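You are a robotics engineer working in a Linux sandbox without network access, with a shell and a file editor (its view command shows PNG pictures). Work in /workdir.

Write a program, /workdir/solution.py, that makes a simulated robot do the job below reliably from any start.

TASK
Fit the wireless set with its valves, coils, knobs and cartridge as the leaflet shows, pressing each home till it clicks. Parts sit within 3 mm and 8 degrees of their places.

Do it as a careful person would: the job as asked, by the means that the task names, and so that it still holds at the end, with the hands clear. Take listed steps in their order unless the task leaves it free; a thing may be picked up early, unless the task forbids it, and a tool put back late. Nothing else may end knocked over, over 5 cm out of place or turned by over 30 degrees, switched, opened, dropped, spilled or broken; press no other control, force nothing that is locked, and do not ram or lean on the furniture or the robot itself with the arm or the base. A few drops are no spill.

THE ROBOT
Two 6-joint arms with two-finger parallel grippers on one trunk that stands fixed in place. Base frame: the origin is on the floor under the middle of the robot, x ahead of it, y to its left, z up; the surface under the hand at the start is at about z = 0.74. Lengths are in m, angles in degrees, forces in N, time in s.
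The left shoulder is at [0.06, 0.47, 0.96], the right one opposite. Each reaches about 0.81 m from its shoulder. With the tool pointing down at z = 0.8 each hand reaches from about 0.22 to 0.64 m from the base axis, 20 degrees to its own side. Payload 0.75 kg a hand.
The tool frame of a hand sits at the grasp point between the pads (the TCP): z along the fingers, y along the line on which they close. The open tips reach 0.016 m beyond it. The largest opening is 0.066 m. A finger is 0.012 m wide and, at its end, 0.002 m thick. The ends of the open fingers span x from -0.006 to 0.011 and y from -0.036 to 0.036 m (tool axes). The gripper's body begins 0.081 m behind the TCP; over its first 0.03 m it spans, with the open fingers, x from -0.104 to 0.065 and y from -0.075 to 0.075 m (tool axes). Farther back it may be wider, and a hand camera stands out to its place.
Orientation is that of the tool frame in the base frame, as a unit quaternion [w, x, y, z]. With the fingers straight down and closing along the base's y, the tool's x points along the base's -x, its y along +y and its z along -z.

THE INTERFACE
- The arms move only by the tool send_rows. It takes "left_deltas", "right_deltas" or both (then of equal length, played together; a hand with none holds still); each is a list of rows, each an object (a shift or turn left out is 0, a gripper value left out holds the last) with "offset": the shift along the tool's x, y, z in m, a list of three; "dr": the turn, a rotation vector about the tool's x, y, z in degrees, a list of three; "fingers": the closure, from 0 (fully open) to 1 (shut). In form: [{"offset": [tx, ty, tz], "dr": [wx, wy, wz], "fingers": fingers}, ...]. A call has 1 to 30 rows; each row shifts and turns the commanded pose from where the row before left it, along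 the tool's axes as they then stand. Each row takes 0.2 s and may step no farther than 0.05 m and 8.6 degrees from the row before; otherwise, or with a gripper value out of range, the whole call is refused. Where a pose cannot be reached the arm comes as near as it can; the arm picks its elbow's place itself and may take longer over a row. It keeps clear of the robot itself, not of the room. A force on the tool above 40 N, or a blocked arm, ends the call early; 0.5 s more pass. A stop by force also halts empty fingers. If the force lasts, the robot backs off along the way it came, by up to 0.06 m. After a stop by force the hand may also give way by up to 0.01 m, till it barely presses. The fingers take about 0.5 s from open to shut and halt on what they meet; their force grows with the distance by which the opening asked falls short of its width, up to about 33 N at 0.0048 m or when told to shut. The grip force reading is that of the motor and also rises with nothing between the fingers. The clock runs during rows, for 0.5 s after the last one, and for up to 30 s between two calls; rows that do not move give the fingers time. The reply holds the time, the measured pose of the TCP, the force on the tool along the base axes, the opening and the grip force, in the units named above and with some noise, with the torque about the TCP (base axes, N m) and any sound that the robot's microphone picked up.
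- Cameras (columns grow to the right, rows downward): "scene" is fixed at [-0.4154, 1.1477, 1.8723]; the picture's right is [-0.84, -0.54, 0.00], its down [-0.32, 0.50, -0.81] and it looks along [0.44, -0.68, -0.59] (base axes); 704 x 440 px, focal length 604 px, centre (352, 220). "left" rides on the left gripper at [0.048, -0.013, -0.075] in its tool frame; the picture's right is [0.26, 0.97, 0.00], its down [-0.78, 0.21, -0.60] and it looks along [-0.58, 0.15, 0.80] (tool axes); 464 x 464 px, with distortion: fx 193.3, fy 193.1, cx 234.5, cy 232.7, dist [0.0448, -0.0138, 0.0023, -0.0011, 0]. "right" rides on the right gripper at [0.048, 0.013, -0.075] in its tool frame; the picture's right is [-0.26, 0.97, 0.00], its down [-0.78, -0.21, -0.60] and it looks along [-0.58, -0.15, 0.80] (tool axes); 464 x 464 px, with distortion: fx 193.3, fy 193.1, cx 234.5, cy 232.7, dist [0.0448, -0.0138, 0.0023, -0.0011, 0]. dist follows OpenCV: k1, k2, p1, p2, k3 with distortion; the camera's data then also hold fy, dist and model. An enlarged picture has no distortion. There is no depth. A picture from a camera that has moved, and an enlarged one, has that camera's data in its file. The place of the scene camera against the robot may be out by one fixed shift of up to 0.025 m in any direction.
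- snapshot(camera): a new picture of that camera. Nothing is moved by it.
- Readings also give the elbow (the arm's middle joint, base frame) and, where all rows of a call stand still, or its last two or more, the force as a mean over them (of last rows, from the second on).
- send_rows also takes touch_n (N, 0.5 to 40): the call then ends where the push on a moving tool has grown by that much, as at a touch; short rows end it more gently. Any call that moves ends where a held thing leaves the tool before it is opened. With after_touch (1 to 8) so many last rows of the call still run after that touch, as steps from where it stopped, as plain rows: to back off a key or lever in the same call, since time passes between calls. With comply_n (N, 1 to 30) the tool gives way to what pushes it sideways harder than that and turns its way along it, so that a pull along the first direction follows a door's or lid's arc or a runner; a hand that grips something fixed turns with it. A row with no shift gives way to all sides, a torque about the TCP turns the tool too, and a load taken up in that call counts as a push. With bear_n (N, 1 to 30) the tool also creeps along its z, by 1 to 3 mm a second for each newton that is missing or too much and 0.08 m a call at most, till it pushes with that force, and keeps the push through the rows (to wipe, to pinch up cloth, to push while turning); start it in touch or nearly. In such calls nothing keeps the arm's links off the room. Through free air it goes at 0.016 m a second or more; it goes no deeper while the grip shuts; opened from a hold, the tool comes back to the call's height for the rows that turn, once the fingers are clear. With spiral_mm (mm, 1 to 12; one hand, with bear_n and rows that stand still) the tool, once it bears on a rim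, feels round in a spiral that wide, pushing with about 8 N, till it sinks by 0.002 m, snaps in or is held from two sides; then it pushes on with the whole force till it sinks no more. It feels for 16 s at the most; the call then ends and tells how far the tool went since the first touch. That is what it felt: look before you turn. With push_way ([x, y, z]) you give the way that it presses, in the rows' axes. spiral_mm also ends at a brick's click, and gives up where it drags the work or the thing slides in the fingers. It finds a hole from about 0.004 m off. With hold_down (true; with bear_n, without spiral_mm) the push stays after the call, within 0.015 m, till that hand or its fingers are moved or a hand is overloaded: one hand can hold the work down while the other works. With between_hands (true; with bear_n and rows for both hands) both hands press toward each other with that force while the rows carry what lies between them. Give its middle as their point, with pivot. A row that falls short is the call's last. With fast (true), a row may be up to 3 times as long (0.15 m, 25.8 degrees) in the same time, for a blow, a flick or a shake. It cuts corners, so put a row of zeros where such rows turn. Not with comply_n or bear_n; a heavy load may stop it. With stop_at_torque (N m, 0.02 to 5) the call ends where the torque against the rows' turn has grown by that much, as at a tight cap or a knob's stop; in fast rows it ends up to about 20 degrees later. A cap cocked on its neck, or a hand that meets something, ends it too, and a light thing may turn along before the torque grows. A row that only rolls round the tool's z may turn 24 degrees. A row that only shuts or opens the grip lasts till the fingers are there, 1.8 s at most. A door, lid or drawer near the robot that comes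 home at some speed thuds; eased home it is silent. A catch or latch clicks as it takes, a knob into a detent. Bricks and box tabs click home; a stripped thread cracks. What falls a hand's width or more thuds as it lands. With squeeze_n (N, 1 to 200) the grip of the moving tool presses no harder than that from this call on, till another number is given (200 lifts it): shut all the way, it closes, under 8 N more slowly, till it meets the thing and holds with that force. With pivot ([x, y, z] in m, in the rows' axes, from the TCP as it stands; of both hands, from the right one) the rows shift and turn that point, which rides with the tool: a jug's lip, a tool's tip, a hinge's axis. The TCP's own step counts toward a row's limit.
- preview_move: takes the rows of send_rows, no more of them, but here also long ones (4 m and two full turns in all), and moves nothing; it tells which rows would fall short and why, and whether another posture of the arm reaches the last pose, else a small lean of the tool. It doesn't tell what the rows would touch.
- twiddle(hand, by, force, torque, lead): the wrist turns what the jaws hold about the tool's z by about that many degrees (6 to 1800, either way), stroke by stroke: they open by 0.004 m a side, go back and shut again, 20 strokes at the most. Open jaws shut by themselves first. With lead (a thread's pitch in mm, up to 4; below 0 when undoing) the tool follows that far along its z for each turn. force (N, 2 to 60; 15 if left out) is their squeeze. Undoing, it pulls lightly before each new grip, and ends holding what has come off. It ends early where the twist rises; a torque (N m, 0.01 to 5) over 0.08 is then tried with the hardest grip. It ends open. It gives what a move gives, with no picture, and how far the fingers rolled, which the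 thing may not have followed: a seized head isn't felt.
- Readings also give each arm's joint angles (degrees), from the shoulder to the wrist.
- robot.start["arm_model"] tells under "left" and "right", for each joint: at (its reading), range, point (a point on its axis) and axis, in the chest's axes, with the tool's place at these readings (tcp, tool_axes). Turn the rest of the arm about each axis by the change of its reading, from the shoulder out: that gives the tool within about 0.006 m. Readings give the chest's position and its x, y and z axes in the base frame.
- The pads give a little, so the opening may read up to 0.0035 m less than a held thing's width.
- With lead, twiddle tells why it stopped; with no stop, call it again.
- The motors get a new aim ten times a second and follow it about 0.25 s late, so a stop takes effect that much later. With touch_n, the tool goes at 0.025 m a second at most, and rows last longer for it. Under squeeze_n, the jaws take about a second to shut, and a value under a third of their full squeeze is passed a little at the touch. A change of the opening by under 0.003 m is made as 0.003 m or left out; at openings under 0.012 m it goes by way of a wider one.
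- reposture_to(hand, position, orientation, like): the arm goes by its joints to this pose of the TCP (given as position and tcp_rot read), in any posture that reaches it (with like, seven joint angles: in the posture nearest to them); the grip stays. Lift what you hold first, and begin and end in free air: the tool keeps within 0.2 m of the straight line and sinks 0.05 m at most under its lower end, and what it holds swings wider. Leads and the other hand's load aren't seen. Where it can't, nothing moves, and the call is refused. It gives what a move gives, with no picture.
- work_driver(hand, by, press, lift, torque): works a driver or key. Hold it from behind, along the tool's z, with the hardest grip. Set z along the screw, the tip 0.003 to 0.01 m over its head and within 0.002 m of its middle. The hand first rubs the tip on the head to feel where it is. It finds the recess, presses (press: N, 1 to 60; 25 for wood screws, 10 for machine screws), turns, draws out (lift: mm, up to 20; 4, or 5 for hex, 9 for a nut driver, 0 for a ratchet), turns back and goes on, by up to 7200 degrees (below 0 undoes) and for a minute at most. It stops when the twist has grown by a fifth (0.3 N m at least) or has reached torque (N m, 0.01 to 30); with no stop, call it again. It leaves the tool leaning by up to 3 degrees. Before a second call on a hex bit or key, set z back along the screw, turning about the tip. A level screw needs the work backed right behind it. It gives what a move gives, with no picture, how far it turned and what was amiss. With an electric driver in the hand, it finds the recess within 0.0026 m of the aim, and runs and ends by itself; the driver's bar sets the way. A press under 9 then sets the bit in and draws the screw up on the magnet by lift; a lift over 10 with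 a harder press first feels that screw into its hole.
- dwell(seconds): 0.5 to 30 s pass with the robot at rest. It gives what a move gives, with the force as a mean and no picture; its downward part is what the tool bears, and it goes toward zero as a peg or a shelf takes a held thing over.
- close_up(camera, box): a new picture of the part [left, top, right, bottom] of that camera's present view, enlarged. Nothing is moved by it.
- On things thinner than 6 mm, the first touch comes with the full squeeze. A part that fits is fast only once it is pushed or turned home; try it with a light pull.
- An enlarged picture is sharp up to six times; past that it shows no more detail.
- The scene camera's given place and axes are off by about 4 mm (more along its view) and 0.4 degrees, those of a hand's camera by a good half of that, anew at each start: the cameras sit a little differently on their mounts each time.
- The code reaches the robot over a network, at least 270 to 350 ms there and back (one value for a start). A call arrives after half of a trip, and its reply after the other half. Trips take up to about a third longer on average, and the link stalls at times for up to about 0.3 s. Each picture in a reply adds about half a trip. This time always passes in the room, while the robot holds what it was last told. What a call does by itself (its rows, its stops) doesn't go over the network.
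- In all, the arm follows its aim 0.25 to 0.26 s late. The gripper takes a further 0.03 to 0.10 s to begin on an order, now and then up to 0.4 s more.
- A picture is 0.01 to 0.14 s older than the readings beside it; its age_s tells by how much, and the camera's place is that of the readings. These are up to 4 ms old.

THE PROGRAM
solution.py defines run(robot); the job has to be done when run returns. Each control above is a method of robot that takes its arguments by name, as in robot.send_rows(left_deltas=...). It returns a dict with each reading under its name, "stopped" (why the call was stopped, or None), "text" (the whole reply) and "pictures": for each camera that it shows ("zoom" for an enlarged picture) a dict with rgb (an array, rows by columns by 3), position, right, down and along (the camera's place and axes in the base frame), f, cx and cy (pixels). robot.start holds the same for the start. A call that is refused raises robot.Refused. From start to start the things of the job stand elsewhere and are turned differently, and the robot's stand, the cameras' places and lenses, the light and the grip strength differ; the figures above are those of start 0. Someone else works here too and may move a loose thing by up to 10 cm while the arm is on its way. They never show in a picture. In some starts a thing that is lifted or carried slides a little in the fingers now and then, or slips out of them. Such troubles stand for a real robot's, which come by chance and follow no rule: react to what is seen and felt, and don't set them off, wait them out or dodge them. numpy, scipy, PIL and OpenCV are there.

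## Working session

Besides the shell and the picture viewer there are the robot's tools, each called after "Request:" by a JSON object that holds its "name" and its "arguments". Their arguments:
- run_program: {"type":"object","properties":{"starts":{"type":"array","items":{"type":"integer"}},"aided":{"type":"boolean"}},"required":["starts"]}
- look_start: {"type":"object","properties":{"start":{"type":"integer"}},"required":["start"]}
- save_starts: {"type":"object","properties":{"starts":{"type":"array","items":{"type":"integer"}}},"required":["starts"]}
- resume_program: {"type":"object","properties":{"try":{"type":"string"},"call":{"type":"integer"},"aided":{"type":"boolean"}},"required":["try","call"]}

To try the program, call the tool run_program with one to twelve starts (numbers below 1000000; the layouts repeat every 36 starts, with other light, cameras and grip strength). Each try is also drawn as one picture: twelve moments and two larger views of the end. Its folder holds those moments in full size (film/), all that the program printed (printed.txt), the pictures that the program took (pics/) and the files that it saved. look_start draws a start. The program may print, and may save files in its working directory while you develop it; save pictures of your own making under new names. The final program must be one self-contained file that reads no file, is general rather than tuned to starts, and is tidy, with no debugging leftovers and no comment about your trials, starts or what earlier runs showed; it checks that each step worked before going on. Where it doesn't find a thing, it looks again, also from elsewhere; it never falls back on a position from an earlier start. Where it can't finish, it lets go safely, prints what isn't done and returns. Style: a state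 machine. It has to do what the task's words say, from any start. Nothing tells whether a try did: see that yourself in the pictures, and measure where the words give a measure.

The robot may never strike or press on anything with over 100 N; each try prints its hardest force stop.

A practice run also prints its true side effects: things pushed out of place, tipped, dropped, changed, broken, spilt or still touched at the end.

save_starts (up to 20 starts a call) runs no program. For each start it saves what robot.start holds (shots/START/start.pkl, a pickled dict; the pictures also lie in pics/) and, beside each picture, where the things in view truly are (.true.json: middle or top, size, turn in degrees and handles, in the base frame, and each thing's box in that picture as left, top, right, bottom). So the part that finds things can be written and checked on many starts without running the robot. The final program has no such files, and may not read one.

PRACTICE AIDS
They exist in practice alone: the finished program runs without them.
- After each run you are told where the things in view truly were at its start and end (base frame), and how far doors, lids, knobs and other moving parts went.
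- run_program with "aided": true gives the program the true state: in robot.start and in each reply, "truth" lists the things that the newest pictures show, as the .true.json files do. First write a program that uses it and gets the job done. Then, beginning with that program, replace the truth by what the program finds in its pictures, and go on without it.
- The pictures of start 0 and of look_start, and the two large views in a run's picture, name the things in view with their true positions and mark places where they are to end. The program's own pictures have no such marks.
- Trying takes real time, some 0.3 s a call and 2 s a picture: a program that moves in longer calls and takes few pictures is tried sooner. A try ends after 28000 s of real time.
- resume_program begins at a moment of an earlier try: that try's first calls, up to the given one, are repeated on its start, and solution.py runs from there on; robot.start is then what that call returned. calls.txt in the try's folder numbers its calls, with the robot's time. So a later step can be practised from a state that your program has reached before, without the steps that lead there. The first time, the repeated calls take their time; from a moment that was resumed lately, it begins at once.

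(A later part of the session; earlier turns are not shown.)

```bash
cd /workdir && ls -la runs/040_start35 | head -20; cat runs/040_start35/printed.txt; tail -5 runs/040_start35/calls.txt | cut -c1-250; tail -25 runs/040_start35/trace.txt | cut -c1-200; ls -lt runs/040_start35 | head -5; ls -lt runs/040_start34 | head -3; df -h /workdir /tmp; free -m; cat src/zdev.py
```

```text
total 9476
drwxr-xr-x  4 agent agent    4096 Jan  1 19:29 .
drwxr-xr-x 92 agent agent    4096 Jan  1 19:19 ..
-rw-r--r--  1 agent agent    5735 Jan  1  1970 calls.txt
drwxr-xr-x  2 agent agent    4096 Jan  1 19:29 film
-rw-r--r--  1 agent agent 1429764 Jan  1  1970 film.png
-rw-r--r--  1 agent agent   76477 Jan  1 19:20 o006_leaflet.jpg
-rw-r--r--  1 agent agent   55725 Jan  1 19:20 o007_coilblock.jpg
-rw-r--r--  1 agent agent   51507 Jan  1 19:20 o008_coilblock.jpg
-rw-r--r--  1 agent agent   56880 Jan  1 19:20 o009_valveblock.jpg
-rw-r--r--  1 agent agent   49292 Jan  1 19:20 o010_cartridgerest.jpg
-rw-r--r--  1 agent agent   48801 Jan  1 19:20 o011_cartridgerest.jpg
-rw-r--r--  1 agent agent   49729 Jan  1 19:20 o012_cartridge.jpg
-rw-r--r--  1 agent agent   61771 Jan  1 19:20 o013_knob.jpg
-rw-r--r--  1 agent agent   58335 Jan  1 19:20 o014_knob.jpg
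-rw-r--r--  1 agent agent   58640 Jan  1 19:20 o015_knob.jpg
-rw-r--r--  1 agent agent   61677 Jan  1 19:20 o016_redcoil.jpg
-rw-r--r--  1 agent agent   59230 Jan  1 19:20 o017_valve.jpg
-rw-r--r--  1 agent agent   59903 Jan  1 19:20 o018_valve.jpg
-rw-r--r--  1 agent agent   53526 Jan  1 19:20 o019_valve.jpg
273 411.2 s close_up
274 411.9 s close_up
275 412.5 s close_up
276 413.3 s close_up
277 414.1 s close_up
   lay 10 [0.  0.2 0.4] [ 1.6 -1.3  3.2]
   lay 8 [-0.8  1.  -1.1] [-4.7  6.4  1.6]
   lay 6 [-0.3  0.2  0.4] [-4.9  7.6  1.5]
   lay 4 [-0.1 -0.1  0.3] [-5.1  6.4  1.7]
   lay 2 [ 0.1 -0.2  0.2] [-4.8  5.8  1.8]
   lay 0 [ 0.6 -1.1  0.8] [ 4.3 -5.1  2.5]
   lay -2 [ 0.7 -1.   2.7] [ 3.4 -5.4 10.1]
  measure 147 knob [278.9 121.2 752.3] merit 0.84 known
STATE plan t=389
  planner 6
MOVE knob right 0.8 [278.9 121.2 752.3] 
STATE approach t=389
   arrived [-1.  -1.8 -4.5]
  measure 149 cartridge rest [464.5 273.5 746. ] merit 0.00 
  measure 150 cartridge rest [468.8 303.6 738. ] merit 0.00 
  measure 151 knob [352.  142.1 753. ] merit 0.78 
STATE plan t=403
  planner 7
MOVE knob right 1.0 [352.  142.1 753. ] 
STATE approach t=403
   arrived [ -0.4  -1.6 -10.6]
  measure 153 leaflet [405.6 474.7 873.2] merit 0.00 
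  measure 154 leaflet [425.5  93.8 872.2] merit 0.00 
  measure 155 coil block [662.3 336.6 750.9] merit 0.21 
  measure 156 valve block [464.7 237.6 756. ] merit 0.39 
total 9468
drwxr-xr-x 2 agent agent    4096 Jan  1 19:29 film
drwxr-xr-x 2 agent agent   12288 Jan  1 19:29 pics
-rw-r--r-- 1 agent agent   61593 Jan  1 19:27 o156_valveblock.jpg
-rw-r--r-- 1 agent agent   13542 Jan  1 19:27 trace.txt
total 38820
drwxr-xr-x 2 agent agent     4096 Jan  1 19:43 film
-rw-r--r-- 1 agent agent    34424 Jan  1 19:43 trace.txt
Filesystem      Size  Used Avail Use% Mounted on
/dev/vda        252G   12G   70G  15% /
/dev/vda        252G   12G   70G  15% /
               total        used        free      shared  buff/cache   available
Mem:            3984         344        3670          13         187        3639
Swap:              0           0           0


# ---- development hooks
import pickle, time, sys, traceback
np.set_printoptions(precision=1,suppress=True,linewidth=170)
LOG=[];T0=time.process_time()
def mm(T): s=to_step(T);return np.r_[s[:3]/MM,s[3:]/DEG]
def say(*a): print(*a,file=open('trace.txt','a'))
_look=Arm.look
def look(self,at=None,size=0.0):
    v=_look(self,at,size);v.n=len(LOG);LOG.append(dict(side=self.side,read=v.read,errors=self.errors.copy(),width=v.width,T=v.T,f=v.f,centre=v.centre,jpg=cv2.imencode('.jpg',v.rgb,[1,96])[1]));return v
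Arm.look=look
def overlay(name,view,pairs):
    LOG[view.n]['poses']=[T for _,T,_ in pairs]
    im=np.ascontiguousarray(view.rgb.copy())
    for shape,T,others in pairs:
        e=Edges(view,shape,T,others)
        if len(e.points)<2: continue
        at,sure=e.search(T,2.5)
        for a,b,s in zip(e.pixels(T),at,sure):
            x,y=np.rint(a).astype(int);im[max(y,0):y+1,max(x,0):x+2]=(0,255,255) if s>.3 and norm(a-b)<1.5 else (255,0,255)
    cv2.imwrite('o%03d_%s.jpg'%(view.n,name.replace(' ','')),im[...,::-1])
_measure=Scene.measure
def measure(self,arm,kind,guess,thing=None):
    v,f=_measure(self,arm,kind,guess,thing);LOG[v.n].update(kind=kind.name,guess=guess,fit=f.T,merit=merit(f),bodies=[(k.name,T) for k,T in self.bodies(thing)])
    say('  measure',v.n,kind.name,apply(f.T,kind.middle)/MM,'merit %.2f'%merit(f),'known' if thing else '');overlay(kind.name,v,[(kind.shape,f.T,self.others(v,thing))]);return v,f
Scene.measure=measure
_cal=Scene.calibrate
def calibrate(self,views,fit):
    d=mm(inverse(self.calibration.T)@fit.T) if self.calibration.places else 0;_cal(self,views,fit);say('  calib',views[0].n,views[0].arm.side,'%.2f %d'%(fit.support,fit.count),d,views[0].arm.errors/np.r_[[DEG]*6,[MM]*3,[DEG]*3])
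Scene.calibrate=calibrate
MOVES=[]
_call=Arm.call
def call(self,control,**k):
    r=_call(self,control,**k)
    extra=[l for l in r['text'].splitlines() if l.startswith(('heard','stopped')) or 'reach' in l]
    if extra: say('  reply',extra)
    return r
Arm.call=call
_note=Arm.note
def note(self,reply):
    _note(self,reply)
    if hasattr(self,'aim'):
        f=sys._getframe(2);names=[]
        while f and len(names)<4: names.append(f.f_code.co_name);f=f.f_back
        MOVES.append(dict(side=self.side,t=self.time,aim=self.aim.copy(),read=self.read.copy(),lead=SAG,force=self.force,width=self.width,names=names))
Arm.note=note
_run=run
def run(robot):
    try: _run(robot)
    except Exception: traceback.print_exc(file=sys.stdout)
    finally: pickle.dump(LOG,open('views.pkl','wb'));pickle.dump(MOVES,open('moves.pkl','wb'));say('cpu',time.process_time()-T0)
PLANS=[]
_pinit=Planner.__init__
def pinit(self,scene,arms,things,seats):
    PLANS.append(dict(things=[(t.kind.name,t.T,scene.seats.index(t.seat) if t.seat else None) for t in scene.things],home=[s.home for s in scene.seats],bounds=scene.bounds.copy(),place=scene.calibration.places[-1],
        arms=[(a.errors.copy(),a.read.copy(),list(a.mishaps)) for a in arms],pick=[scene.things.index(t) for t in things],seats=[scene.seats.index(s) for s in seats]))
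    pickle.dump(PLANS,open('plans.pkl','wb'));say('  planner',len(PLANS)-1);_pinit(self,scene,arms,things,seats)
Planner.__init__=pinit
```

```bash
cd /workdir && cat src/a_geom.py src/b_shapes.py
```

```text
import re

import cv2
import numpy as np
from scipy import ndimage
from scipy.optimize import least_squares
from scipy.spatial import ConvexHull
from scipy.spatial.transform import Rotation

MM = 0.001
DEG = np.pi / 180
TABLE_Z = 0.74
UP = np.array([0.0, 0.0, 1.0])


# ---------------------------------------------------------------- poses

def rot(axis, angle):
    """Turn(s) about the x, y or z axis (0, 1, 2)."""
    angle = np.asarray(angle, float)
    i, j = (axis + 1) % 3, (axis + 2) % 3
    R = np.zeros(angle.shape + (3, 3))
    R[..., axis, axis] = 1
    R[..., i, i] = R[..., j, j] = np.cos(angle)
    R[..., j, i] = np.sin(angle)
    R[..., i, j] = -np.sin(angle)
    return R


def pose(R=np.eye(3), p=(0, 0, 0)):
    R, p = np.asarray(R, float), np.asarray(p, float)
    T = np.zeros(np.broadcast_shapes(R.shape[:-2], p.shape[:-1]) + (4, 4))
    T[..., :3, :3], T[..., :3, 3], T[..., 3, 3] = R, p, 1
    return T


def shift(x=0.0, y=0.0, z=0.0):
    return pose(p=(x, y, z))


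def moved(T, by):
    """The pose shifted along the axes it is given in."""
    return pose(T[..., :3, :3], T[..., :3, 3] + by)


def inverse(T):
    R = np.swapaxes(T[..., :3, :3], -1, -2)
    return pose(R, -(R @ T[..., :3, 3:])[..., 0])


def apply(T, points):
    return np.asarray(points, float) @ np.swapaxes(T[..., :3, :3], -1, -2) + (
        T[..., None, :3, 3] if np.ndim(points) > 1 else T[..., :3, 3])


def from_step(step):
    """Pose from six numbers: a shift and a rotation vector."""
    return pose(Rotation.from_rotvec(step[..., 3:]).as_matrix(), step[..., :3])


def to_step(T):
    return np.concatenate([T[..., :3, 3], Rotation.from_matrix(T[..., :3, :3]).as_rotvec()], -1)


def between(A, B, parts):
    """Poses on the straight way from A to B, at the given fractions."""
    return A @ from_step(np.outer(parts, to_step(inverse(A) @ B)))


def norm(v):
    return np.linalg.norm(v, axis=-1)


def unit(v):
    return v / np.maximum(norm(v), 1e-12)[..., None]


def heading(v):
    return np.arctan2(v[..., 1], v[..., 0])


def likeness_of_turns(A, B):
    """The cosine of the angle between the turns of two poses."""
    return (np.sum(A[..., :3, :3] * B[..., :3, :3], (-1, -2)) - 1) / 2


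def wrap(angle, period=2 * np.pi):
    return (angle + period / 2) % period - period / 2


# ---------------------------------------------------------------- kinematics

UPPER_ARM = np.array([0.05955, 0.0, 0.3])
FOREARM, HAND = 0.3, 0.1997
LINK_TO_TOOL = np.array([[0.0, 0, 1], [0, 1, 0], [-1, 0, 0]])
Q_LOW = np.array([-150, -95, 24, -168, 12, -168]) * DEG
Q_HIGH = np.array([150, 69, 152, 168, 118, 168]) * DEG


def links(shoulder, q):
    """Tool pose, elbow, wrist and the six joint axes for joint angles q."""
    R, axes = np.eye(3), []
    for n, (axis, zero) in enumerate(zip((2, 1, 1, 0, 1, 0), (0, 0, -np.pi / 2, 0, 0, 0))):
        R = R @ rot(axis, q[..., n] + zero)
        axes.append(R[..., axis])
        if n == 1:
            elbow = shoulder + R @ UPPER_ARM
    wrist = elbow + FOREARM * axes[3]
    return pose(R @ LINK_TO_TOOL, wrist + HAND * axes[5]), elbow, wrist, np.stack(axes, -2)


def forward(shoulder, q):
    return links(shoulder, q)[0]


def solve(shoulder, T):
    """Joint angles (elbow up, wrist bent forward) for tool poses; NaN where out of reach."""
    w = T[..., :3, 3] - HAND * T[..., :3, 2] - shoulder
    upper, kink = norm(UPPER_ARM), np.arctan2(UPPER_ARM[0], UPPER_ARM[2])
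    with np.errstate(invalid="ignore"):
        bend = np.arccos((norm(w) ** 2 - upper ** 2 - FOREARM ** 2) / (2 * upper * FOREARM))
    q0, q2 = heading(w), bend + kink
    q1 = (np.arctan2(norm(w[..., :2]), w[..., 2]) - kink
          - np.arctan2(FOREARM * np.sin(bend), upper + FOREARM * np.cos(bend)))
    M = np.swapaxes(rot(2, q0) @ rot(1, q1 + q2 - np.pi / 2), -1, -2) @ T[..., :3, :3] @ LINK_TO_TOOL.T
    return np.stack([q0, q1, q2, np.arctan2(M[..., 1, 0], -M[..., 2, 0]),
                     np.arccos(np.clip(M[..., 0, 0], -1, 1)), np.arctan2(M[..., 0, 1], M[..., 0, 2])], -1)


def joint_margin(q):
    """Angle to the nearest joint limit; negative beyond a limit or out of reach."""
    return np.nan_to_num(np.minimum(q - Q_LOW, Q_HIGH - q).min(-1), nan=-1.0)


# ---------------------------------------------------------------- shapes and their outlines

def tone(rgb):
    """Colours on a log scale, where light and colour cast only add a constant."""
    return np.log(np.asarray(rgb, np.float32) + 12)


WOOD, PINE, PANEL = tone((170, 122, 72)), tone((225, 185, 115)), tone((78, 76, 70))
IVORY, HOLE, BLACK = tone((220, 214, 192)), tone((30, 27, 22)), tone((50, 48, 45))
RED, GREEN, YELLOW = tone((180, 55, 55)), tone((66, 120, 66)), tone((190, 140, 38))
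BRASS, STEEL = tone((200, 158, 45)), tone((135, 130, 120))
BROWN, GLASS = tone((92, 52, 38)), tone((112, 102, 86))


def hue(tones):
    """Red against green, green against blue, and brightness."""
    return tones @ np.array([[1, -1, 0], [0, 1, -1], [1 / 3] * 3], np.float32).T


CLASSES = {"wood": (WOOD, 0.07, 0.12, 0.3), "pine": (PINE, 0.05, 0.1, 0.2), "red": (RED, 0.25, 0.15, 0.5),
           "green": (GREEN, 0.2, 0.2, 0.5), "yellow": (YELLOW, 0.12, 0.25, 0.5), "brown": (BROWN, 0.15, 0.12, 0.35),
           "grey": (PANEL, 0.09, 0.12, 0.45), "white": (IVORY, 0.09, 0.12, 0.3)}


def box(x, y, z):
    return np.array([(a, b, c) for a in x for b in y for c in z], float)


def lathe(profile, at=(0, 0), sides=24, axis=2):
    """Points of a turned solid; the profile lists (radius, height)."""
    a = (np.arange(sides) + 0.5) * 2 * np.pi / sides
    points = np.concatenate([np.stack([at[0] + r * np.cos(a), at[1] + r * np.sin(a), 0 * a + h], 1)
                             for r, h in profile])
    return np.roll(points, axis + 1, 1)


def decal(outline, z):
    return np.array([(x, y, z + dz) for x, y in outline for dz in (0.0, 0.03)])


def dot(at, radius, z):
    return lathe([(radius, z), (radius, z + 0.03)], at, 16)


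class Shape:
    """A rigid thing made of convex solids, each given as (points in mm, colour, weight of its outline)."""

    def __init__(self, solids):
        planes, rows = [], []
        for index, (points, _, weight) in enumerate(solids):
            points = np.asarray(points, float) * MM
            hull = ConvexHull(points)
            planes.append(np.unique(hull.equations.round(7), axis=0))
            pitch = np.clip(norm(np.ptp(points, axis=0)) / 30, 0.6 * MM, 4 * MM)
            for face, corners in enumerate(hull.simplices if weight else []):
                for k, other in enumerate(hull.neighbors[face]):
                    n1, n2 = hull.equations[face, :3], hull.equations[other, :3]
                    a, b = points[np.delete(corners, k)]
                    length = norm(b - a)
                    if other > face and n1 @ n2 < 0.9999 and length > 0.1 * MM:
                        count = int(np.ceil(length / pitch))
                        rows += [np.r_[a + (b - a) * (i + 0.5) / count, (b - a) / count, n1, n2, index, weight]
                                 for i in range(count)]
        self.planes = np.concatenate(planes).astype(np.float32)
        self.first_plane = np.cumsum([0] + [len(p) for p in planes[:-1]])
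        self.colours = np.array([colour for _, colour, _ in solids])
        self.corners = np.concatenate([points for points, _, _ in solids]) * MM
        self.middle = (self.corners.min(0) + self.corners.max(0)) / 2
        self.radius = norm(self.corners - self.middle).max()
        rows = np.array(rows).reshape(-1, 14)
        self.points, self.spans, self.face_a, self.face_b = np.split(rows[:, :12], 4, 1)
        self.owner, self.weights = rows[:, 12].astype(int), rows[:, 13]

    def outline(self, eye):
        """Which edge samples lie on the silhouette of their solid."""
        sight = eye - self.points
        return np.flatnonzero(np.sum(sight * self.face_a, 1) * np.sum(sight * self.face_b, 1) < 0)

    def first_hit(self, eye, targets):
        """For rays from eye: the fraction of the way to each target where they meet a solid, and its colour."""
        outside = (eye @ self.planes[:, :3].T + self.planes[:, 3]).astype(np.float32)
        slope = (targets - eye).astype(np.float32) @ self.planes[:, :3].T
        slope[np.abs(slope) < 1e-9] = 1e-9
        t = -outside / slope
        enter = np.maximum.reduceat(np.where(slope < 0, t, 0), self.first_plane, 1)
        leave = np.minimum.reduceat(np.where(slope > 0, t, np.inf), self.first_plane, 1)
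        enter[enter >= leave] = np.inf
        return enter.min(1), self.colours[enter.argmin(1)]


class View:
    """A picture without distortion and the pose T of its camera (x right, y down, z ahead)."""

    def __init__(self, picture):
        self.rgb = np.asarray(picture["rgb"])
        self.f, self.centre = picture["f"], np.array([picture["cx"], picture["cy"]]) - 0.5
        axes = np.array([picture["right"], picture["down"], picture["along"]]).T
        self.T = pose(Rotation.from_matrix(axes).as_matrix(), picture["position"])
        self.size = np.array(self.rgb.shape[1::-1])
        self.layers = {}

    def tones(self, blur):
        if blur not in self.layers:
            self.layers[blur] = tone(cv2.GaussianBlur(self.rgb.astype(np.float32), (0, 0), blur))
        return self.layers[blur]

    def likeness(self, names):
        """For each pixel, how surely it has one of these colours; the table top sets the white balance."""
        if "classes" not in self.layers:
            hues = hue(self.tones(0.7))
            cast = hues[::4, ::4].reshape(-1, 3) - hue(WOOD)
            wooden = np.all(np.abs(cast) < (0.15, 0.2, 0.6), 1)
            hues = hues - (np.median(cast[wooden], 0) if wooden.mean() > 0.05 else 0)
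            odds = {name: np.exp(-0.5 * np.sum(((hues - hue(colour)) / np.float32(spread)) ** 2, -1))
                    for name, (colour, *spread) in CLASSES.items()}
            total = sum(odds.values()) + 0.003
            self.layers["classes"] = {name: layer / total for name, layer in odds.items()}
            light = np.ascontiguousarray(hues[..., 2], np.float32)
            self.layers["classes"]["marks"] = np.clip(cv2.morphologyEx(light, cv2.MORPH_TOPHAT, np.ones((5, 5))) * 2.5 - 0.3, 0, 1)
        return sum(self.layers["classes"][name] for name in names.split())

    def render(self, shapes):
        """The colours that these shapes would have on a bare table, at every third pixel."""
        grid = np.stack(np.meshgrid(*(np.arange(1, n, 3) for n in self.size)), -1)
        eye, rays = self.T[:3, 3], unit(self.rays(grid.reshape(-1, 2)))
        depth, colours = np.full(len(rays), np.inf), np.tile(WOOD, (len(rays), 1))
        for shape, T in shapes:
            near = np.flatnonzero(norm(np.cross(apply(T, shape.middle) - eye, rays)) < shape.radius)
            if len(near):
                hit, colour = shape.first_hit(apply(inverse(T), eye), apply(inverse(T), eye + rays[near]))
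                front = hit < depth[near]
                depth[near[front]], colours[near[front]] = hit[front], colour[front]
        return colours.reshape(grid.shape[:2] + (3,))

    def spread(self, coarse, by):
        """A rendered mask at the picture's size, grown by that many of its cells."""
        return cv2.resize(ndimage.binary_dilation(coarse, iterations=by).astype(np.uint8), tuple(self.size)) > 0

    def covered(self, shapes):
        """The pixels that these shapes take up."""
        return self.spread(np.any(self.render(shapes) != WOOD, -1), 1)

    def read_off(self, layer, points):
        """The layer's values where these points are seen; NaN outside the picture."""
        seen = apply(inverse(self.T), points.reshape(-1, 3))
        pixels = np.rint(self.pixels(seen))
        inside = self.holds(pixels) & (seen[:, 2] > 0.02)
        column, row = (pixels * inside[:, None]).astype(int).T
        return np.where(inside, layer[row, column], np.nan).reshape(points.shape[:-1])

    def pixels(self, points):
        """Pixels of points in the camera's frame."""
        return self.centre + self.f * points[..., :2] / np.maximum(points[..., 2:], 1e-3)

    def project(self, points):
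        return self.pixels(apply(inverse(self.T), points))

    def rays(self, pixels):
        flat = (np.asarray(pixels, float) - self.centre) / self.f
        return np.concatenate([flat, np.ones(flat.shape[:-1] + (1,))], -1) @ self.T[:3, :3].T

    def holds(self, pixels, border=0):
        return np.all((pixels >= border) & (pixels <= self.size - 1 - border), -1)

    def sample(self, pixels, blur):
        grid = pixels.reshape(len(pixels), -1, 2).astype(np.float32)
        values = cv2.remap(self.tones(blur), grid, None, cv2.INTER_LINEAR, borderMode=cv2.BORDER_REPLICATE)
        return values.reshape(pixels.shape[:-1] + (3,))


class Edges:
    """The outline of a shape as a view should show it, with the contrast expected across each sample."""

    def __init__(self, view, shape, T, others=(), spacing=2.5, only=slice(None)):
        to_camera = inverse(view.T) @ T
        eye = inverse(to_camera)[:3, 3]
        keep = shape.outline(eye)
        keep = keep[np.isin(shape.owner[keep], np.arange(len(shape.colours))[only])]
        seen = apply(to_camera, shape.points[keep])
        keep = keep[(seen[:, 2] > 0.02) & view.holds(view.pixels(seen), 3)]
        points, spans = shape.points[keep], shape.spans[keep]
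        length = norm(view.pixels(apply(to_camera, points + spans / 2))
                      - view.pixels(apply(to_camera, points - spans / 2)))
        spaced = np.diff(np.floor(np.cumsum(np.minimum(length / spacing, 1))), prepend=0) > 0
        keep, points, spans = keep[spaced], points[spaced], spans[spaced]
        out = unit(np.cross(points - eye, spans))
        out *= np.sign(np.sum(out * (shape.face_a[keep] + shape.face_b[keep]), 1))[:, None]
        beside = apply(T, points + out * (1.5 * norm(points - eye) / view.f)[:, None])
        depth, behind = np.full(len(keep), np.inf), np.tile(WOOD, (len(keep), 1))
        for other, where in [(shape, T), *others] if len(keep) else []:
            back = inverse(where)
            hit, colour = other.first_hit(apply(back, view.T[:3, 3]), apply(back, beside))
            behind[hit < depth], depth = colour[hit < depth], np.minimum(hit, depth)
        contrast = shape.colours[shape.owner[keep]] - behind
        light = contrast.mean(1, keepdims=True)
        probe = contrast - light + 0.12 * light
        strength = np.sum(probe * contrast, 1)
        good = (depth > 1 - 8 / view.f) & (strength > 0.03)
        self.view, self.points, self.owner = view, points[good], shape.owner[keep][good]
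        self.probe = (probe / np.maximum(strength, 0.03)[:, None])[good].astype(np.float32)
        self.weights = (shape.weights[keep] * np.clip(length[spaced] / spacing, 1, 3))[good]
        self.pixels_per_metre = view.f / np.median(norm(self.points - eye)) if good.any() else 0.0
        here = self.pixels(T)
        self.along = unit(view.pixels(apply(to_camera, self.points + 0.1 * spans[good])) - here)
        self.normals = self.along[:, ::-1] * (1, -1)
        outward = view.pixels(apply(to_camera, self.points + 1e-4 * out[good])) - here
        self.normals *= np.sign(np.sum(self.normals * outward, 1))[:, None]

    def thin_out(self, count):
        every = 1 + len(self.points) // count
        for name in ("points", "owner", "probe", "weights", "along", "normals"):
            setattr(self, name, getattr(self, name)[::every])

    def pixels(self, T):
        return self.view.pixels(apply(inverse(self.view.T) @ T, self.points))

    def agreement(self, pixels, blur):
        """How much of the expected contrast is there (0 to 1), for sets of pixels of the samples."""
        reach = 1.5 * blur * self.normals
        step = self.view.sample(pixels - reach, blur) - self.view.sample(pixels + reach, blur)
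        return np.clip(np.sum(step * self.probe, -1) / 0.6, -0.3, 1)

    def search(self, T, reach):
        """The best edge within reach (pixels) across each sample, and how sure it is."""
        blur = 0.7 if reach < 7 else 1.4
        offsets = blur * np.arange(-np.ceil(reach / blur) - 2, np.ceil(reach / blur) + 3)
        start = self.pixels(T)
        grid = start[:, None] + offsets[None, :, None] * self.normals[:, None]
        colours = sum(self.view.sample(grid + side * self.along[:, None], blur) for side in (-1.2, 0, 1.2)) / 3
        level = np.einsum("nkc,nc->nk", colours, self.probe)
        fall = (level[:, :-2] - level[:, 2:]) * 1.6
        peak = (fall[:, 1:-1] >= fall[:, :-2]) & (fall[:, 1:-1] >= fall[:, 2:])
        merit = np.minimum(fall[:, 1:-1], 1) * peak * np.exp(-0.5 * (offsets[2:-2] / (0.8 * reach)) ** 2)
        best, rows = merit.argmax(1) + 1, np.arange(len(start))
        sure = np.clip((fall[rows, best] - 0.12) / 0.3, 0, 1) * peak[rows, best - 1]
        near = np.exp(colours[rows[:, None], np.clip(best[:, None] + np.arange(-2, 5), 0, len(offsets) - 1)])
        drop = np.einsum("nkc,nc->nk", near[:, :-1] - near[:, 1:], self.probe / near.mean(1))
        drop = np.clip(drop - 0.35 * drop.max(1, keepdims=True), 1e-6, None)
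        offset = offsets[best + 1] + blur * drop @ np.arange(-2.5, 3) / drop.sum(1)
        return start + offset[:, None] * self.normals, sure


class Fit:
    """A shape's pose, fitted to its outline in views.

    spread is the doubt of the guess along and about the axes of frame, the shape's own by default.
    """

    def __init__(self, views, shape, guess, spread, others=(), reach=4 * MM, frame=None, start=None):
        frame = guess if frame is None else frame
        local, prior = inverse(frame) @ guess, np.diag(1 / np.asarray(spread, float) ** 2)
        self.T = guess if start is None else start
        self.count, self.support, self.edges, self.stiffness = 0, 0.0, [], prior
        state = to_step(inverse(frame) @ self.T @ inverse(local))
        for narrowing in (1, 0.6, 0.3, 0.15, 0):
            self.edges = [e for e in (Edges(v, shape, self.T, others) for v in views) if len(e.points) > 3]
            if not self.edges:
                return
            reaches = [max(2.5, narrowing * reach * e.pixels_per_metre) for e in self.edges]
            found = [e.search(self.T, r) for e, r in zip(self.edges, reaches)]
            sure, weights = np.concatenate([s for _, s in found]), np.concatenate([e.weights for e in self.edges])
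            scale = np.concatenate([np.full(len(e.points), r) for e, r in zip(self.edges, reaches)])
            for tight in (0.6, 0.35, 0.2, 0.2):
                trials = frame @ from_step(state + np.vstack([np.zeros(6), 1e-5 * np.eye(6)])) @ local
                misses = np.concatenate([np.sum((e.pixels(trials) - at) * e.normals, -1)
                                         for e, (at, _) in zip(self.edges, found)], 1)
                miss, slope = misses[0], (misses[1:] - misses[0]) / 1e-5
                width = np.maximum(0.7, tight * scale)
                trust = sure * weights / (1 + (miss / width) ** 2) ** 2 / (3 * width) ** 2
                self.stiffness = (slope * trust) @ slope.T + prior
                state = state - np.linalg.solve(self.stiffness, (slope * trust) @ miss + prior @ state)
            self.T = frame @ from_step(state) @ local
        self.met = (sure > 0.3) & (np.abs(miss) < 1.5)
        self.owner = np.concatenate([e.owner for e in self.edges])
        self.count, self.support = int(self.met.sum()), float(np.average(self.met, weights=weights))

    def support_of(self, solids):
        """The share of these solids' outline that was found, and how many samples of it were in view."""
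        chosen = (self.owner >= solids.start) & (self.owner < solids.stop) if self.edges else np.zeros(0, bool)
        return (float(self.met[chosen].mean()) if chosen.any() else 0.0), int(chosen.sum())


def seek(view, shape, guess, spread, others, frame):
    """The pose near the guess at which the outline agrees best, by a random search that narrows step by step."""
    random, local, best = np.random.default_rng(0), inverse(frame) @ guess, np.zeros((1, 6))
    edges, score = Edges(view, shape, guess, others, spacing=3), np.zeros(1)
    edges.thin_out(160)
    if len(edges.points) < 8:
        return guess, 0.0
    for scale, count in ((1, 2000), (0.5, 1000), (0.3, 700), (0.17, 500), (0.1, 500)):
        trials = best[random.integers(len(best), size=count)] + random.normal(size=(count, 6)) * spread * scale
        pixels = edges.pixels(frame @ from_step(trials) @ local)
        blur = float(np.clip(np.round(0.25 * scale * max(spread[:3]) * edges.pixels_per_metre), 1, 8))
        score = np.average(edges.agreement(pixels, blur), 1, edges.weights) - 0.004 * norm(trials / spread) ** 2
        best = trials[np.argsort(-score)[:int(25 * scale) + 2]]
    return frame @ from_step(best[0]) @ local, float(score.max())
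```

```bash
cd /workdir && cat src/c_models.py src/e_find.py
```

```text
# ---------------------------------------------------------------- what things look like (mm)

PANEL_Z, SOCKET_Z = 66, 78
COIL_SOCKETS = {"red coil": (-152, 45), "green coil": (-103, 45)}
VALVE_SOCKETS = [(-20, 50), (55, 50), (130, 50)]
SPINDLES = [(-105, -45), (105, -45)]
CLIPS = (0, -45)
COIL_PINS = [(0, -9), (0, 9)]
VALVE_PINS = [(x, y) for x in (-7, 7) for y in (-7, 7)]


def socket_solids(at, half, pins, colour):
    x, y = at
    body = box((x - half[0], x + half[0]), (y - half[1], y + half[1]), (PANEL_Z, SOCKET_Z))
    return [(body, colour, 1)] + [(dot((x + a, y + b), 2.3, SOCKET_Z), HOLE, 1) for a, b in pins]


def set_shape():
    solids = [(box((-190, 190), (-105, 105), (0, 8)), BROWN, 0), (box((-184, 184), (-99, 99), (8, 64)), BROWN, 0),
              (box((-177.7, 177.7), (-92.7, 92.7), (PANEL_Z - 0.1, PANEL_Z)), PANEL, 0.3)]
    solids += socket_solids(COIL_SOCKETS["red coil"], (11, 19), COIL_PINS, RED)
    solids += socket_solids(COIL_SOCKETS["green coil"], (11, 19), COIL_PINS, GREEN)
    for at in VALVE_SOCKETS:
        solids += socket_solids(at, (18, 18), VALVE_PINS, IVORY)
    for x, y in SPINDLES:
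        solids += [(decal([(x - 4.2, -6.9), (x + 4.2, -6.9), (x, -14.3)], PANEL_Z), IVORY, 1),
                   (lathe([(8.85, PANEL_Z), (8.85, 68.5)], (x, y)), BRASS, 0.5),
                   (lathe([(2.95, 68.5), (2.95, 81), (1.6, 84)], (x, y), 12), BRASS, 0.5)]
    clip = [box((14.6, 22.7), (-9.8, 9.8), (PANEL_Z, 69.6)), box((24.6, 26.4), (-5.6, 5.6), (PANEL_Z, 76.8)),
            box((15.8, 21.4), (6.45, 9.35), (69.6, 76.1)), box((15.8, 21.4), (-9.35, -6.45), (69.6, 76.1))]
    return Shape(solids + [(points * (side, 1, 1) + (*CLIPS, 0), BRASS, 0.5) for points in clip for side in (-1, 1)])


def pin_solids(pins, length):
    return [(lathe([(0.5, -length), (1.8, 3 - length), (1.8, 0)], at, 10), BRASS, 1) for at in pins]


def valve_shape():
    return Shape(pin_solids(VALVE_PINS, 12) + [
        (lathe([(15, 0), (15, 21.5)], sides=32), BROWN, 1),
        (lathe([(12.5, 21.5), (18.8, 48), (19.3, 55), (14.7, 71.5)]), GLASS, 0.3),
        (lathe([(14.5, 71.5), (11.5, 81), (5, 87.5)]), STEEL, 0.1)])


def coil_shape(colour):
    ring = np.stack(np.split(lathe([(r, x) for r in (12.8, 27) for x in (-7.85, 7.85)], (0, 41.3), 24, 0), 4), 1)
    return Shape(pin_solids(COIL_PINS, 12) + [(box((-8.1, 8.1), (-16.3, 16.3), (0, 16.7)), BLACK, 1)]
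                 + [(np.vstack([ring[k - 1], ring[k]]), colour, 1) for k in range(24)])


def knob_shape():
    ticks = [decal([(r, w) for r in (22.5 if k % 3 else 21.4, 26.6) for w in (-0.45, 0.45)], 4.25) @ rot(2, k * 10 * DEG).T
             for k in range(36)]
    return Shape([(lathe([(28, 0), (28, 4.25)], sides=36), BLACK, 1), (lathe([(15.3, 4.25), (15.3, 23)]), BLACK, 1)]
                 + [(tick, IVORY, 0.4) for tick in ticks])


def cartridge_shape():
    return Shape([(lathe([(5.37, -14.45), (5.37, 14.45)], axis=0), YELLOW, 1)]
                 + [(lathe([(5.87, 14.45 * side), (5.87, 22.8 * side)], axis=0), STEEL, 0.6) for side in (-1, 1)])


def block_shape(length, breadth, height):
    return Shape([(box((-length / 2, length / 2), (-breadth / 2, breadth / 2), (0, height)), PINE, 1)])


def gripper_shape(width):
    """Everything of the hand that may hide things from its camera."""
    half = width / 2 / MM
    sections = [(17, (-6.5, 6.5), 0, 2.5), (-25, (-19, 16), 3.6, 15), (-54, (-30, 28), 6.2, 27), (-80, (-22, 22), 9, 29)]
    fingers = [np.concatenate([box(x, (side * (half + inner), side * (half + outer)), (z,))
                               for z, x, inner, outer in sections]) for side in (-1, 1)]
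    return Shape([(points, BLACK, 0) for points in fingers + [box((-36, 24), (-77, 77), (-140, -79))]])


# ---------------------------------------------------------------- kinds of things

DOWN = np.diag([-1.0, 1.0, -1.0])


def slab(x, y, z):
    """A box as an obstacle: its pose, half sizes and corner radius."""
    low, high = np.array([x, y, z], float).T * MM
    return pose(p=(low + high) / 2), (high - low) / 2, 0.0


def drum(radius, span, at=(0, 0), axis=2):
    """A cylinder as an obstacle."""
    T = pose(np.roll(np.eye(3), axis + 1, 0), np.roll([*at, np.mean(span)], axis + 1) * MM)
    return T, np.array([0, 0, np.ptp(span) / 2]) * MM, radius * MM


def turns(axis, degrees):
    return rot(axis, np.asarray(degrees, float) * DEG)


def combined(*factors):
    """All products of one turn from each factor."""
    product = np.eye(3)[None]
    for factor in factors:
        product = (product[:, None] @ np.reshape(factor, (1, -1, 3, 3))).reshape(-1, 3, 3)
    return product


def all_round(count):
    return turns(2, np.arange(count) * 360 / count)


def tilted(degrees, headings):
    """Turns by these angles from upright, towards that many sides."""
    return combined(all_round(headings), turns(1, degrees))


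def rim(half_x, half_y, z):
    """Points along the sides of a rectangle."""
    t = np.linspace(-0.9, 0.9, 5)
    return np.vstack([box(t * half_x, (-half_y, half_y), (z,)), box((-half_x, half_x), t * half_y, (z,))])


class Kind:
    """What one kind of thing looks like and how much room it takes.

    probes are groups of points with the colours that they should show, the most telling group first;
    lying are the turns in which it usually lies, apart from its heading.
    """

    def __init__(self, name, shape, bulk, probes, headings, count=1, lying=np.eye(3), pitch=8 * MM):
        self.name, self.shape, self.bulk, self.count, self.pitch = name, shape, bulk, count, pitch
        self.probes = [(names, np.asarray(points, float) * MM) for names, points in probes]
        self.lying, self.headings = np.reshape(lying, (-1, 3, 3)), turns(2, headings)
        self.envelope = Shape([(shape.corners / MM, BLACK, 0)])
        self.middle, self.size = shape.middle, 2 * shape.radius
        self.spins = np.eye(4)[None]

    def resting(self, R, floor=TABLE_Z):
        """Poses with these turns that touch the floor, with the middle over the origin."""
        lowest = (R[..., 2, :] @ self.shape.corners.T).min(-1)
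        return pose(R, np.concatenate([-(R @ self.middle)[..., :2], (floor - lowest)[..., None]], -1))


class Part(Kind):
    """A kind that goes into the set.

    seats: its places (mm), entered straight down over the length travel.
    symmetry: the turns that leave it the same; spins: those that only the solids marks tell apart.
    steady, askew: the turns in which it may come to rest after a fall, on a flat or on an edge of something.
    tell: the point that then gives it away, its usual height, and the colour there.
    grips: (turn of the tool, held point, its depth along the fingers, the width there, cost at the seat).
    balls: cover it while it is carried.
    handle: (point, height of the fingertips over it, their push, whether it rolls) for drawing it along the table.
    """

    def __init__(self, *basics, seats, travel, symmetry, steady, askew, tell, grips, balls, handle,
                 spins=np.eye(4)[None], marks=slice(0, 0), tip=0, push_width=0, catch=1.5, mouth=0, axis=2, **options):
        super().__init__(*basics, pitch=4 * MM, **options)
        self.seats, self.travel, self.catch, self.axis = pose(p=np.array(seats) * MM), travel * MM, catch * MM, axis
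        self.tip, self.top, self.push_width = tip * MM * UP, self.shape.corners[:, 2].max() * UP, push_width * MM
        self.symmetry, self.spins, self.marks, self.steady, self.askew = pose(symmetry), spins, marks, steady, askew
        self.tell, self.tell_height, self.tell_colour = np.array(tell[0]) * MM, tell[1] * MM, tell[2]
        self.balls, self.handle, self.mouth = np.array(balls, float) * MM, handle, mouth * MM
        R, point, depth, width, cost = (np.array(column, float) for column in zip(*grips))
        self.grips = self.symmetry[:, None] @ pose(R, (point - R[..., 2] * depth[:, None]) * MM)
        self.widths, self.costs = width * MM, cost
        slants = np.arccos(R[np.isfinite(cost), axis, 2])
        self.slants = slants.min() - 9 * DEG, slants.max() + 7 * DEG


def leaning(lean, R=np.eye(3)):
    return R @ rot(1, -lean * DEG) @ DOWN


def carrying(R=np.eye(3)):
    """Turns of the tool over a part that lies on its side, with the camera at either end."""
    return [leaning(lean, R) @ rot(2, half_turn) for lean in range(45, 136, 15) for half_turn in (0, np.pi)]


def block_kind(name, length, breadth, height):
    x, y = length / 2, breadth / 2
    return Kind(name, block_shape(length, breadth, height), [slab((-x, x), (-y, y), (0, height))],
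                [("pine", rim(x - 6, y - 6, height)), ("wood", rim(x + 12, y + 12, height / 2))], range(0, 180, 6),
                pitch=np.clip(breadth / 9, 4, 8) * MM)


def coil_kind(name, colour):
    ring, flat = np.array([0, 0, 41.5]), turns(1, 91)
    return Part(name, coil_shape(colour), [drum(26.8, (-9, 9), (0, 41.5), 0), slab((-8, 8), (-16, 16), (-8, 16))],
                [(name.split()[0], lathe([(20, 0)], (0, 41.5), 12, 0)), ("grey", box((-3,), (-10, 0, 10), (4, 10))),
                 ("wood pine", lathe([(37, 0)], (0, 41.5), 10, 0)[:5])],
                range(0, 360, 12), lying=flat, seats=[(*COIL_SOCKETS[name], SOCKET_Z)], travel=11.3, tip=-11.3,
                symmetry=turns(2, (0, 180)), steady=combined(all_round(30), [flat, turns(0, 74.5)]),
                askew=combined(all_round(18), turns(1, (25, 58)), all_round(6), flat), tell=(ring, 12, name.split()[0]),
                grips=[(leaning(lean, turns(0, swing)), (-2, 0, 41.5), 10, 52, ((lean - 45) / 30) ** 2 + abs(swing) / 60)
                       for lean in (10, 25, 40, 50, 60, 70) for swing in range(-36, 37, 18)]
                + [(R, (-2, 0, 41.5), 10, 52, np.inf) for swing in range(-36, 37, 12) for R in carrying(turns(0, swing))]
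                + [(R, ring + turns(0, swing) @ (-2, 19, 0), 11, 16, np.inf)
                   for swing in range(-30, 211, 15) for R in carrying(turns(0, swing))]
                + [(R, (-1, 0, 8), 10, 32, np.inf) for R in carrying()]
                + [(R, ring - 17 * R[:, 2], 6, 17, np.inf) for R in carrying(turns(2, 90))],
                handle=(ring * MM, 3.5 * MM, 2, False),
                spins=pose(turns(0, range(0, 360, 4)), ring * MM) @ pose(p=-ring * MM), marks=slice(0, 3),
                balls=[(0, y, z, 12) for y, z in ((-8, 0), (8, 0), (-14, 30), (14, 30), (-14, 52), (14, 52))])


RADIO = Kind("set", set_shape(),
             [slab((-190, 190), (-105, 105), (0, 8)), slab((-184, 184), (-99, 99), (0, PANEL_Z)),
              slab((-163, -92), (26, 64), (0, SOCKET_Z))]
             + [slab((x - 18, x + 18), (y - 18, y + 18), (0, SOCKET_Z)) for x, y in VALVE_SOCKETS]
             + [drum(3, (0, 84), at) for at in SPINDLES] + [slab(x, (-55, -35), (0, 77)) for x in ((-26, -15), (15, 26))],
             [("red", box((-157, -147), (33, 45, 57), (SOCKET_Z,))), ("green", box((-108, -98), (33, 45, 57), (SOCKET_Z,))),
              ("white", box((-30, -10, 45, 65, 120, 140), (38, 62), (SOCKET_Z,))),
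              ("grey", box((-160, -65, 17, 92, 163), (-70, 5, 80), (PANEL_Z,)))], range(0, 360, 3), pitch=6 * MM)

LEAFLET = Kind("leaflet", Shape([(box((0, 190), (-210, 210), (0,)).tolist() + [(141, -210, 265), (141, 210, 265)], IVORY, 1)]),
               [(pose(rot(1, 28 * DEG), np.array([141, 0, 95]) * MM), np.array([80, 212, 150]) * MM, 0.0)],
               [("white grey", box((8, 16), np.linspace(-195, 195, 9), (20,))),
                ("wood pine", box((-14,), np.linspace(-195, 195, 9), (0,))),
                ("wood pine", box((0, 15), (-228, 228), (0,)))], range(-18, 19, 2))

BLOCKS = [block_kind("coil block", 150, 80, 25), block_kind("valve block", 210, 70, 25),
          block_kind("cartridge rest", 50, 30, 12)]

CARTRIDGE = Part("cartridge", cartridge_shape(), [drum(6, (-23, 23), axis=0)],
                 [("yellow", box((-10, -5, 0, 5, 10), (-1.5, 1.5), (0,))), ("grey white", box((-18, 18), (-1, 1), (1,))),
                  ("wood pine", box((-18, 0, 18), (-14, 14), (0,)))],
                 range(0, 180, 10), seats=[(*CLIPS, 76)], travel=6.3, push_width=4, catch=1.1, axis=0,
                 symmetry=combined(turns(2, (0, 180)), turns(0, range(0, 360, 15))),
                 steady=np.vstack([tilted([0], 36), tilted([90], 1)]), askew=tilted([20, 50], 24), tell=((0, 0, 0), 8, "yellow"),
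                 grips=[(leaning(lean), (0, 0, 0), 12.5, 11, abs(lean + 15) / 40) for lean in (-25, -15, 0, 15, 25)]
                 + [(leaning(lean), (0, 0, 0), 14, 11, np.inf) for lean in (-35, 40)]
                 + [(leaning(lean), (0, 0, 0), 10, 11, np.inf) for lean in (-60, 60)],
                 balls=[(x, 0, 0, 6) for x in (-18, 0, 18)], handle=(np.zeros(3), 5.5 * MM, 4, True))

KNOB = Part("knob", knob_shape(), [drum(28, (0, 4)), drum(15.5, (0, 23))],
            [("grey white", np.vstack([lathe([(r, 4)], sides=r // 2) for r in (10, 20)])),
             ("wood pine", lathe([(37, 2)], sides=14))],
            [0], count=2, seats=[(*at, 69) for at in SPINDLES], travel=14,
            symmetry=all_round(24), spins=pose(turns(2, range(-14, 15, 2))), marks=slice(2, 38), tell=((0, 0, 8), 10, "grey"),
            steady=np.vstack([tilted([0, 180], 1), tilted([124], 24)]), askew=tilted([20, 45, 80, 155], 12),
            grips=[(leaning(lean), (0, 0, 14 + min(abs(lean), 20) / 9), 9, 30.5, ((lean - 10) / 35) ** 2) for lean in range(-20, 51, 10)]
            + [(leaning(lean), (0, 0, 17), 11, 30.5, np.inf) for lean in range(-45, 56, 10)]
            + [(leaning(side * lean), (0, 0, 2), 9, 56, np.inf) for lean in range(70, 151, 20) for side in (-1, 1)],
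            balls=[(*point[:2], 4, 7) for point in lathe([(22, 0)], sides=8)], handle=(11.5 * MM * UP, 11.5 * MM, 5, False))

VALVE = Part("valve", valve_shape(), [drum(10, (-12, 0)), drum(15, (0, 84)), drum(19, (42, 64))],
             [("brown", box((0,), (-7, 0, 7), (5, 10, 16))), ("grey white", box((0,), (-6, 6), (32, 43, 54, 65, 76))),
              ("wood pine", box((8,), (-31, 31), (5, 30, 55, 80)))],
             range(0, 360, 10), count=3, lying=combined(turns(1, 86), turns(2, (0, 30, 60))), seats=[(*at, SOCKET_Z) for at in VALVE_SOCKETS],
             travel=11.3, tip=-11.3, push_width=8, catch=1.8, mouth=2.1, symmetry=all_round(4), spins=pose(turns(2, range(-48, 45, 6))), marks=slice(0, 4),
             steady=np.vstack([tilted([0], 1), tilted([86], 36)]), askew=tilted([35, 62, 110], 24), tell=((0, 0, 11), 17, "brown"),
             grips=[(leaning(lean, turns(2, spin)), (0, 0, 53), 6, 38, ((lean - 50) / 22) ** 2)
                    for lean in (40, 50, 60, 70) for spin in range(0, 90, 10)]
             + [(R, (0, 0, z), 8, width, np.inf) for z, width in ((53, 38), (12, 30), (32, 31))
                for spin in range(0, 90, 15) for R in carrying(turns(2, spin))],
             balls=[(0, 0, -3, 11), (0, 0, 12, 16), (0, 0, 50, 19), (0, 0, 73, 15)], handle=(53 * MM * UP, 19 * MM, 3, True))

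STEPS = [[CARTRIDGE], [KNOB], [coil_kind("red coil", RED), coil_kind("green coil", GREEN)], [VALVE]]
PARTS = [kind for step in STEPS for kind in step]
KINDS = [RADIO, LEAFLET] + BLOCKS + PARTS


# ---------------------------------------------------------------- finding things in pictures

def colour_score(view, kind, poses, hidden):
    """How well the kind's probes show their colours at these poses, and the share of each group that is in sight."""
    score, sight = 1.0, []
    for names, points in kind.probes:
        values = view.read_off(np.where(hidden, np.nan, view.likeness(names)), apply(poses, points))
        seen = np.isfinite(values).mean(-1)
        score = score * (np.nan_to_num(values).mean(-1) + 0.5 * (1 - seen))
        sight.append(seen)
    return score ** (1 / len(kind.probes)), np.array(sight)


def candidates(view, kind, hidden, area):
    """Poses within the area (x0, x1, y0, y1) at which the colours suggest such a thing on the table, best first."""
    names, points = kind.probes[0]
    rests = kind.resting(kind.headings @ kind.lying[0])
    keys = apply(rests, points.mean(0))
    grid = np.stack(np.meshgrid(np.arange(*area[:2], kind.pitch), np.arange(*area[2:], kind.pitch), [0]), -1)[:, :, 0]
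    key_colour = np.nan_to_num(view.read_off(view.likeness(names) * ~hidden, grid + keys[:, 2].mean() * UP))
    seeds = grid[ndimage.uniform_filter(key_colour, int(25 * MM / kind.pitch) | 1) > 0.18]
    seeds = seeds[::1 + len(seeds) * len(rests) // 150000]
    poses = moved(rests, seeds[:, None] - keys * (1, 1, 0)).reshape(-1, 4, 4)
    score, sight = colour_score(view, kind, poses, hidden)
    good = np.flatnonzero((score > 0.6) & (sight.min(0) > 0.3))
    poses, found = poses[good[np.argsort(-score[good])]], []
    while len(poses) and len(found) <= kind.count:
        found.append(poses[0])
        poses = poses[norm(apply(poses, kind.middle) - apply(poses[0], kind.middle)) > 0.35 * kind.size]
    return found


def odd_spots(view, kind, known, hidden):
    """Rays along which the part's telling colour shows although nothing known has it there, best first."""
    expected, tell = view.render(known), kind.tell_colour
    colour, *spread = CLASSES[tell]
    alike = norm((hue(expected) - hue(colour)) / spread) < 2.2
    layer = view.likeness(tell) * ~view.spread(alike & np.any(expected != WOOD, -1), 2)
    if kind is KNOB:
        layer = np.maximum(layer, 3 * view.likeness("marks") * ~view.spread(np.any(expected != PANEL, -1), 2))
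    width = {KNOB: 16, VALVE: 5, CARTRIDGE: 3}.get(kind, 12)
    layer = cv2.GaussianBlur((layer * ~hidden).astype(np.float32), (0, 0), width)
    rows, columns = np.nonzero((layer == ndimage.maximum_filter(layer, 25)) & (layer > 0.15))
    return unit(view.rays(np.c_[columns, rows][np.argsort(-layer[rows, columns])]))


def match_any_way(view, kind, ray, floor, others):
    """The best fit of a part whose telling point is seen along this ray, however it rests on a floor of that height."""
    eye, fits = view.T[:3, 3], []
    shifts = box(*[np.linspace(-9, 9, 11) * kind.size / 70] * 2, (0,))
    for turned, tilt in ((kind.steady, 3), (kind.askew, 12)):
        rough = []
        for T in kind.resting(turned, floor):
            tell = apply(T, kind.tell)
            distance = (tell[2] - eye[2]) / ray[2]
            T = moved(T, eye + distance * ray - tell)
            edges = Edges(view, kind.shape, T, others, spacing=5)
            edges.thin_out(120)
            if len(edges.points) > 12:
                blur = float(np.clip(np.round(1 * MM * view.f / distance), 1, 8))
                scores = np.average(edges.agreement(edges.pixels(moved(T, shifts)), blur), 1, edges.weights)
                rough.append((scores.max(), moved(T, shifts[scores.argmax()])))
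        fits += [match([view], kind, T, (5, 5, 3 + tilt / 2, tilt, tilt, 9), others, pose(p=apply(T, kind.tell)))
                 for _, T in sorted(rough, key=lambda pair: -pair[0])[:4]]
        if max(map(merit, fits), default=0) > 0.7:
            break
    return max(fits, key=merit, default=None)


def level_frame(kind, T):
    """Upright axes at the thing's middle, with x along its own z axis if that lies flat."""
    along = T[:3, 2] if abs(T[2, 2]) < 0.8 else T[:3, 0]
    return pose(rot(2, heading(along)), apply(T, kind.middle))


def merit(fit):
    return fit.support * min(fit.count / 60, 1)


def match(views, kind, guess, spread, others, frame=None, spun=True):
    """A kind's pose in views taken from one place; spread is the doubt of the guess along and about frame."""
    frame, spread = level_frame(kind, guess) if frame is None else frame, np.array(spread) * np.repeat([MM, DEG], 3)
    start = seek(views[0], kind.shape, guess, spread, others, frame)[0]
    fit = Fit(views, kind.shape, guess, spread, others, 0.3 * spread[:3].max(), frame, start)
    if spun and len(kind.spins) > 1 and fit.support_of(kind.marks)[0] < 0.6:
        outlines = [Edges(views[-1], kind.shape, fit.T @ spin, others, only=kind.marks) for spin in kind.spins]
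        blur = 1.4 if kind in (KNOB, VALVE) else 3.0
        scores = [np.sum(e.agreement(e.pixels(fit.T @ spin), blur) - 0.3) if len(e.points) > 3 else 0
                  for e, spin in zip(outlines, kind.spins)]
        spin = kind.spins[np.argmax(scores - norm(to_step(kind.spins)[:, 3:]))]
        guess, fit.T = guess @ spin, fit.T @ spin
    return Fit(views, kind.shape, guess, spread, others, 0.15 * spread[:3].max(), frame, fit.T)


def match_seated(views, kind, place, others):
    """The pose of a part that stands upright in its seat, at whatever height."""
    heights = np.arange(-1 * MM, kind.travel + 1 * MM, 0.4 * MM)
    poses = place @ moved((kind.spins if kind is KNOB else np.eye(4)[None])[:, None], heights[:, None] * UP).reshape(-1, 4, 4)
    edges = Edges(views[-1], kind.shape, moved(place, 2 * MM * UP), others)
    best = np.average(edges.agreement(edges.pixels(poses), 1.4), 1, edges.weights).argmax() if len(edges.points) > 3 else 0
    return Fit(views, kind.shape, poses[best], np.repeat([0.5 * MM, 3 * MM, 2 * DEG], (2, 1, 3)), others, 1.2 * MM)
```

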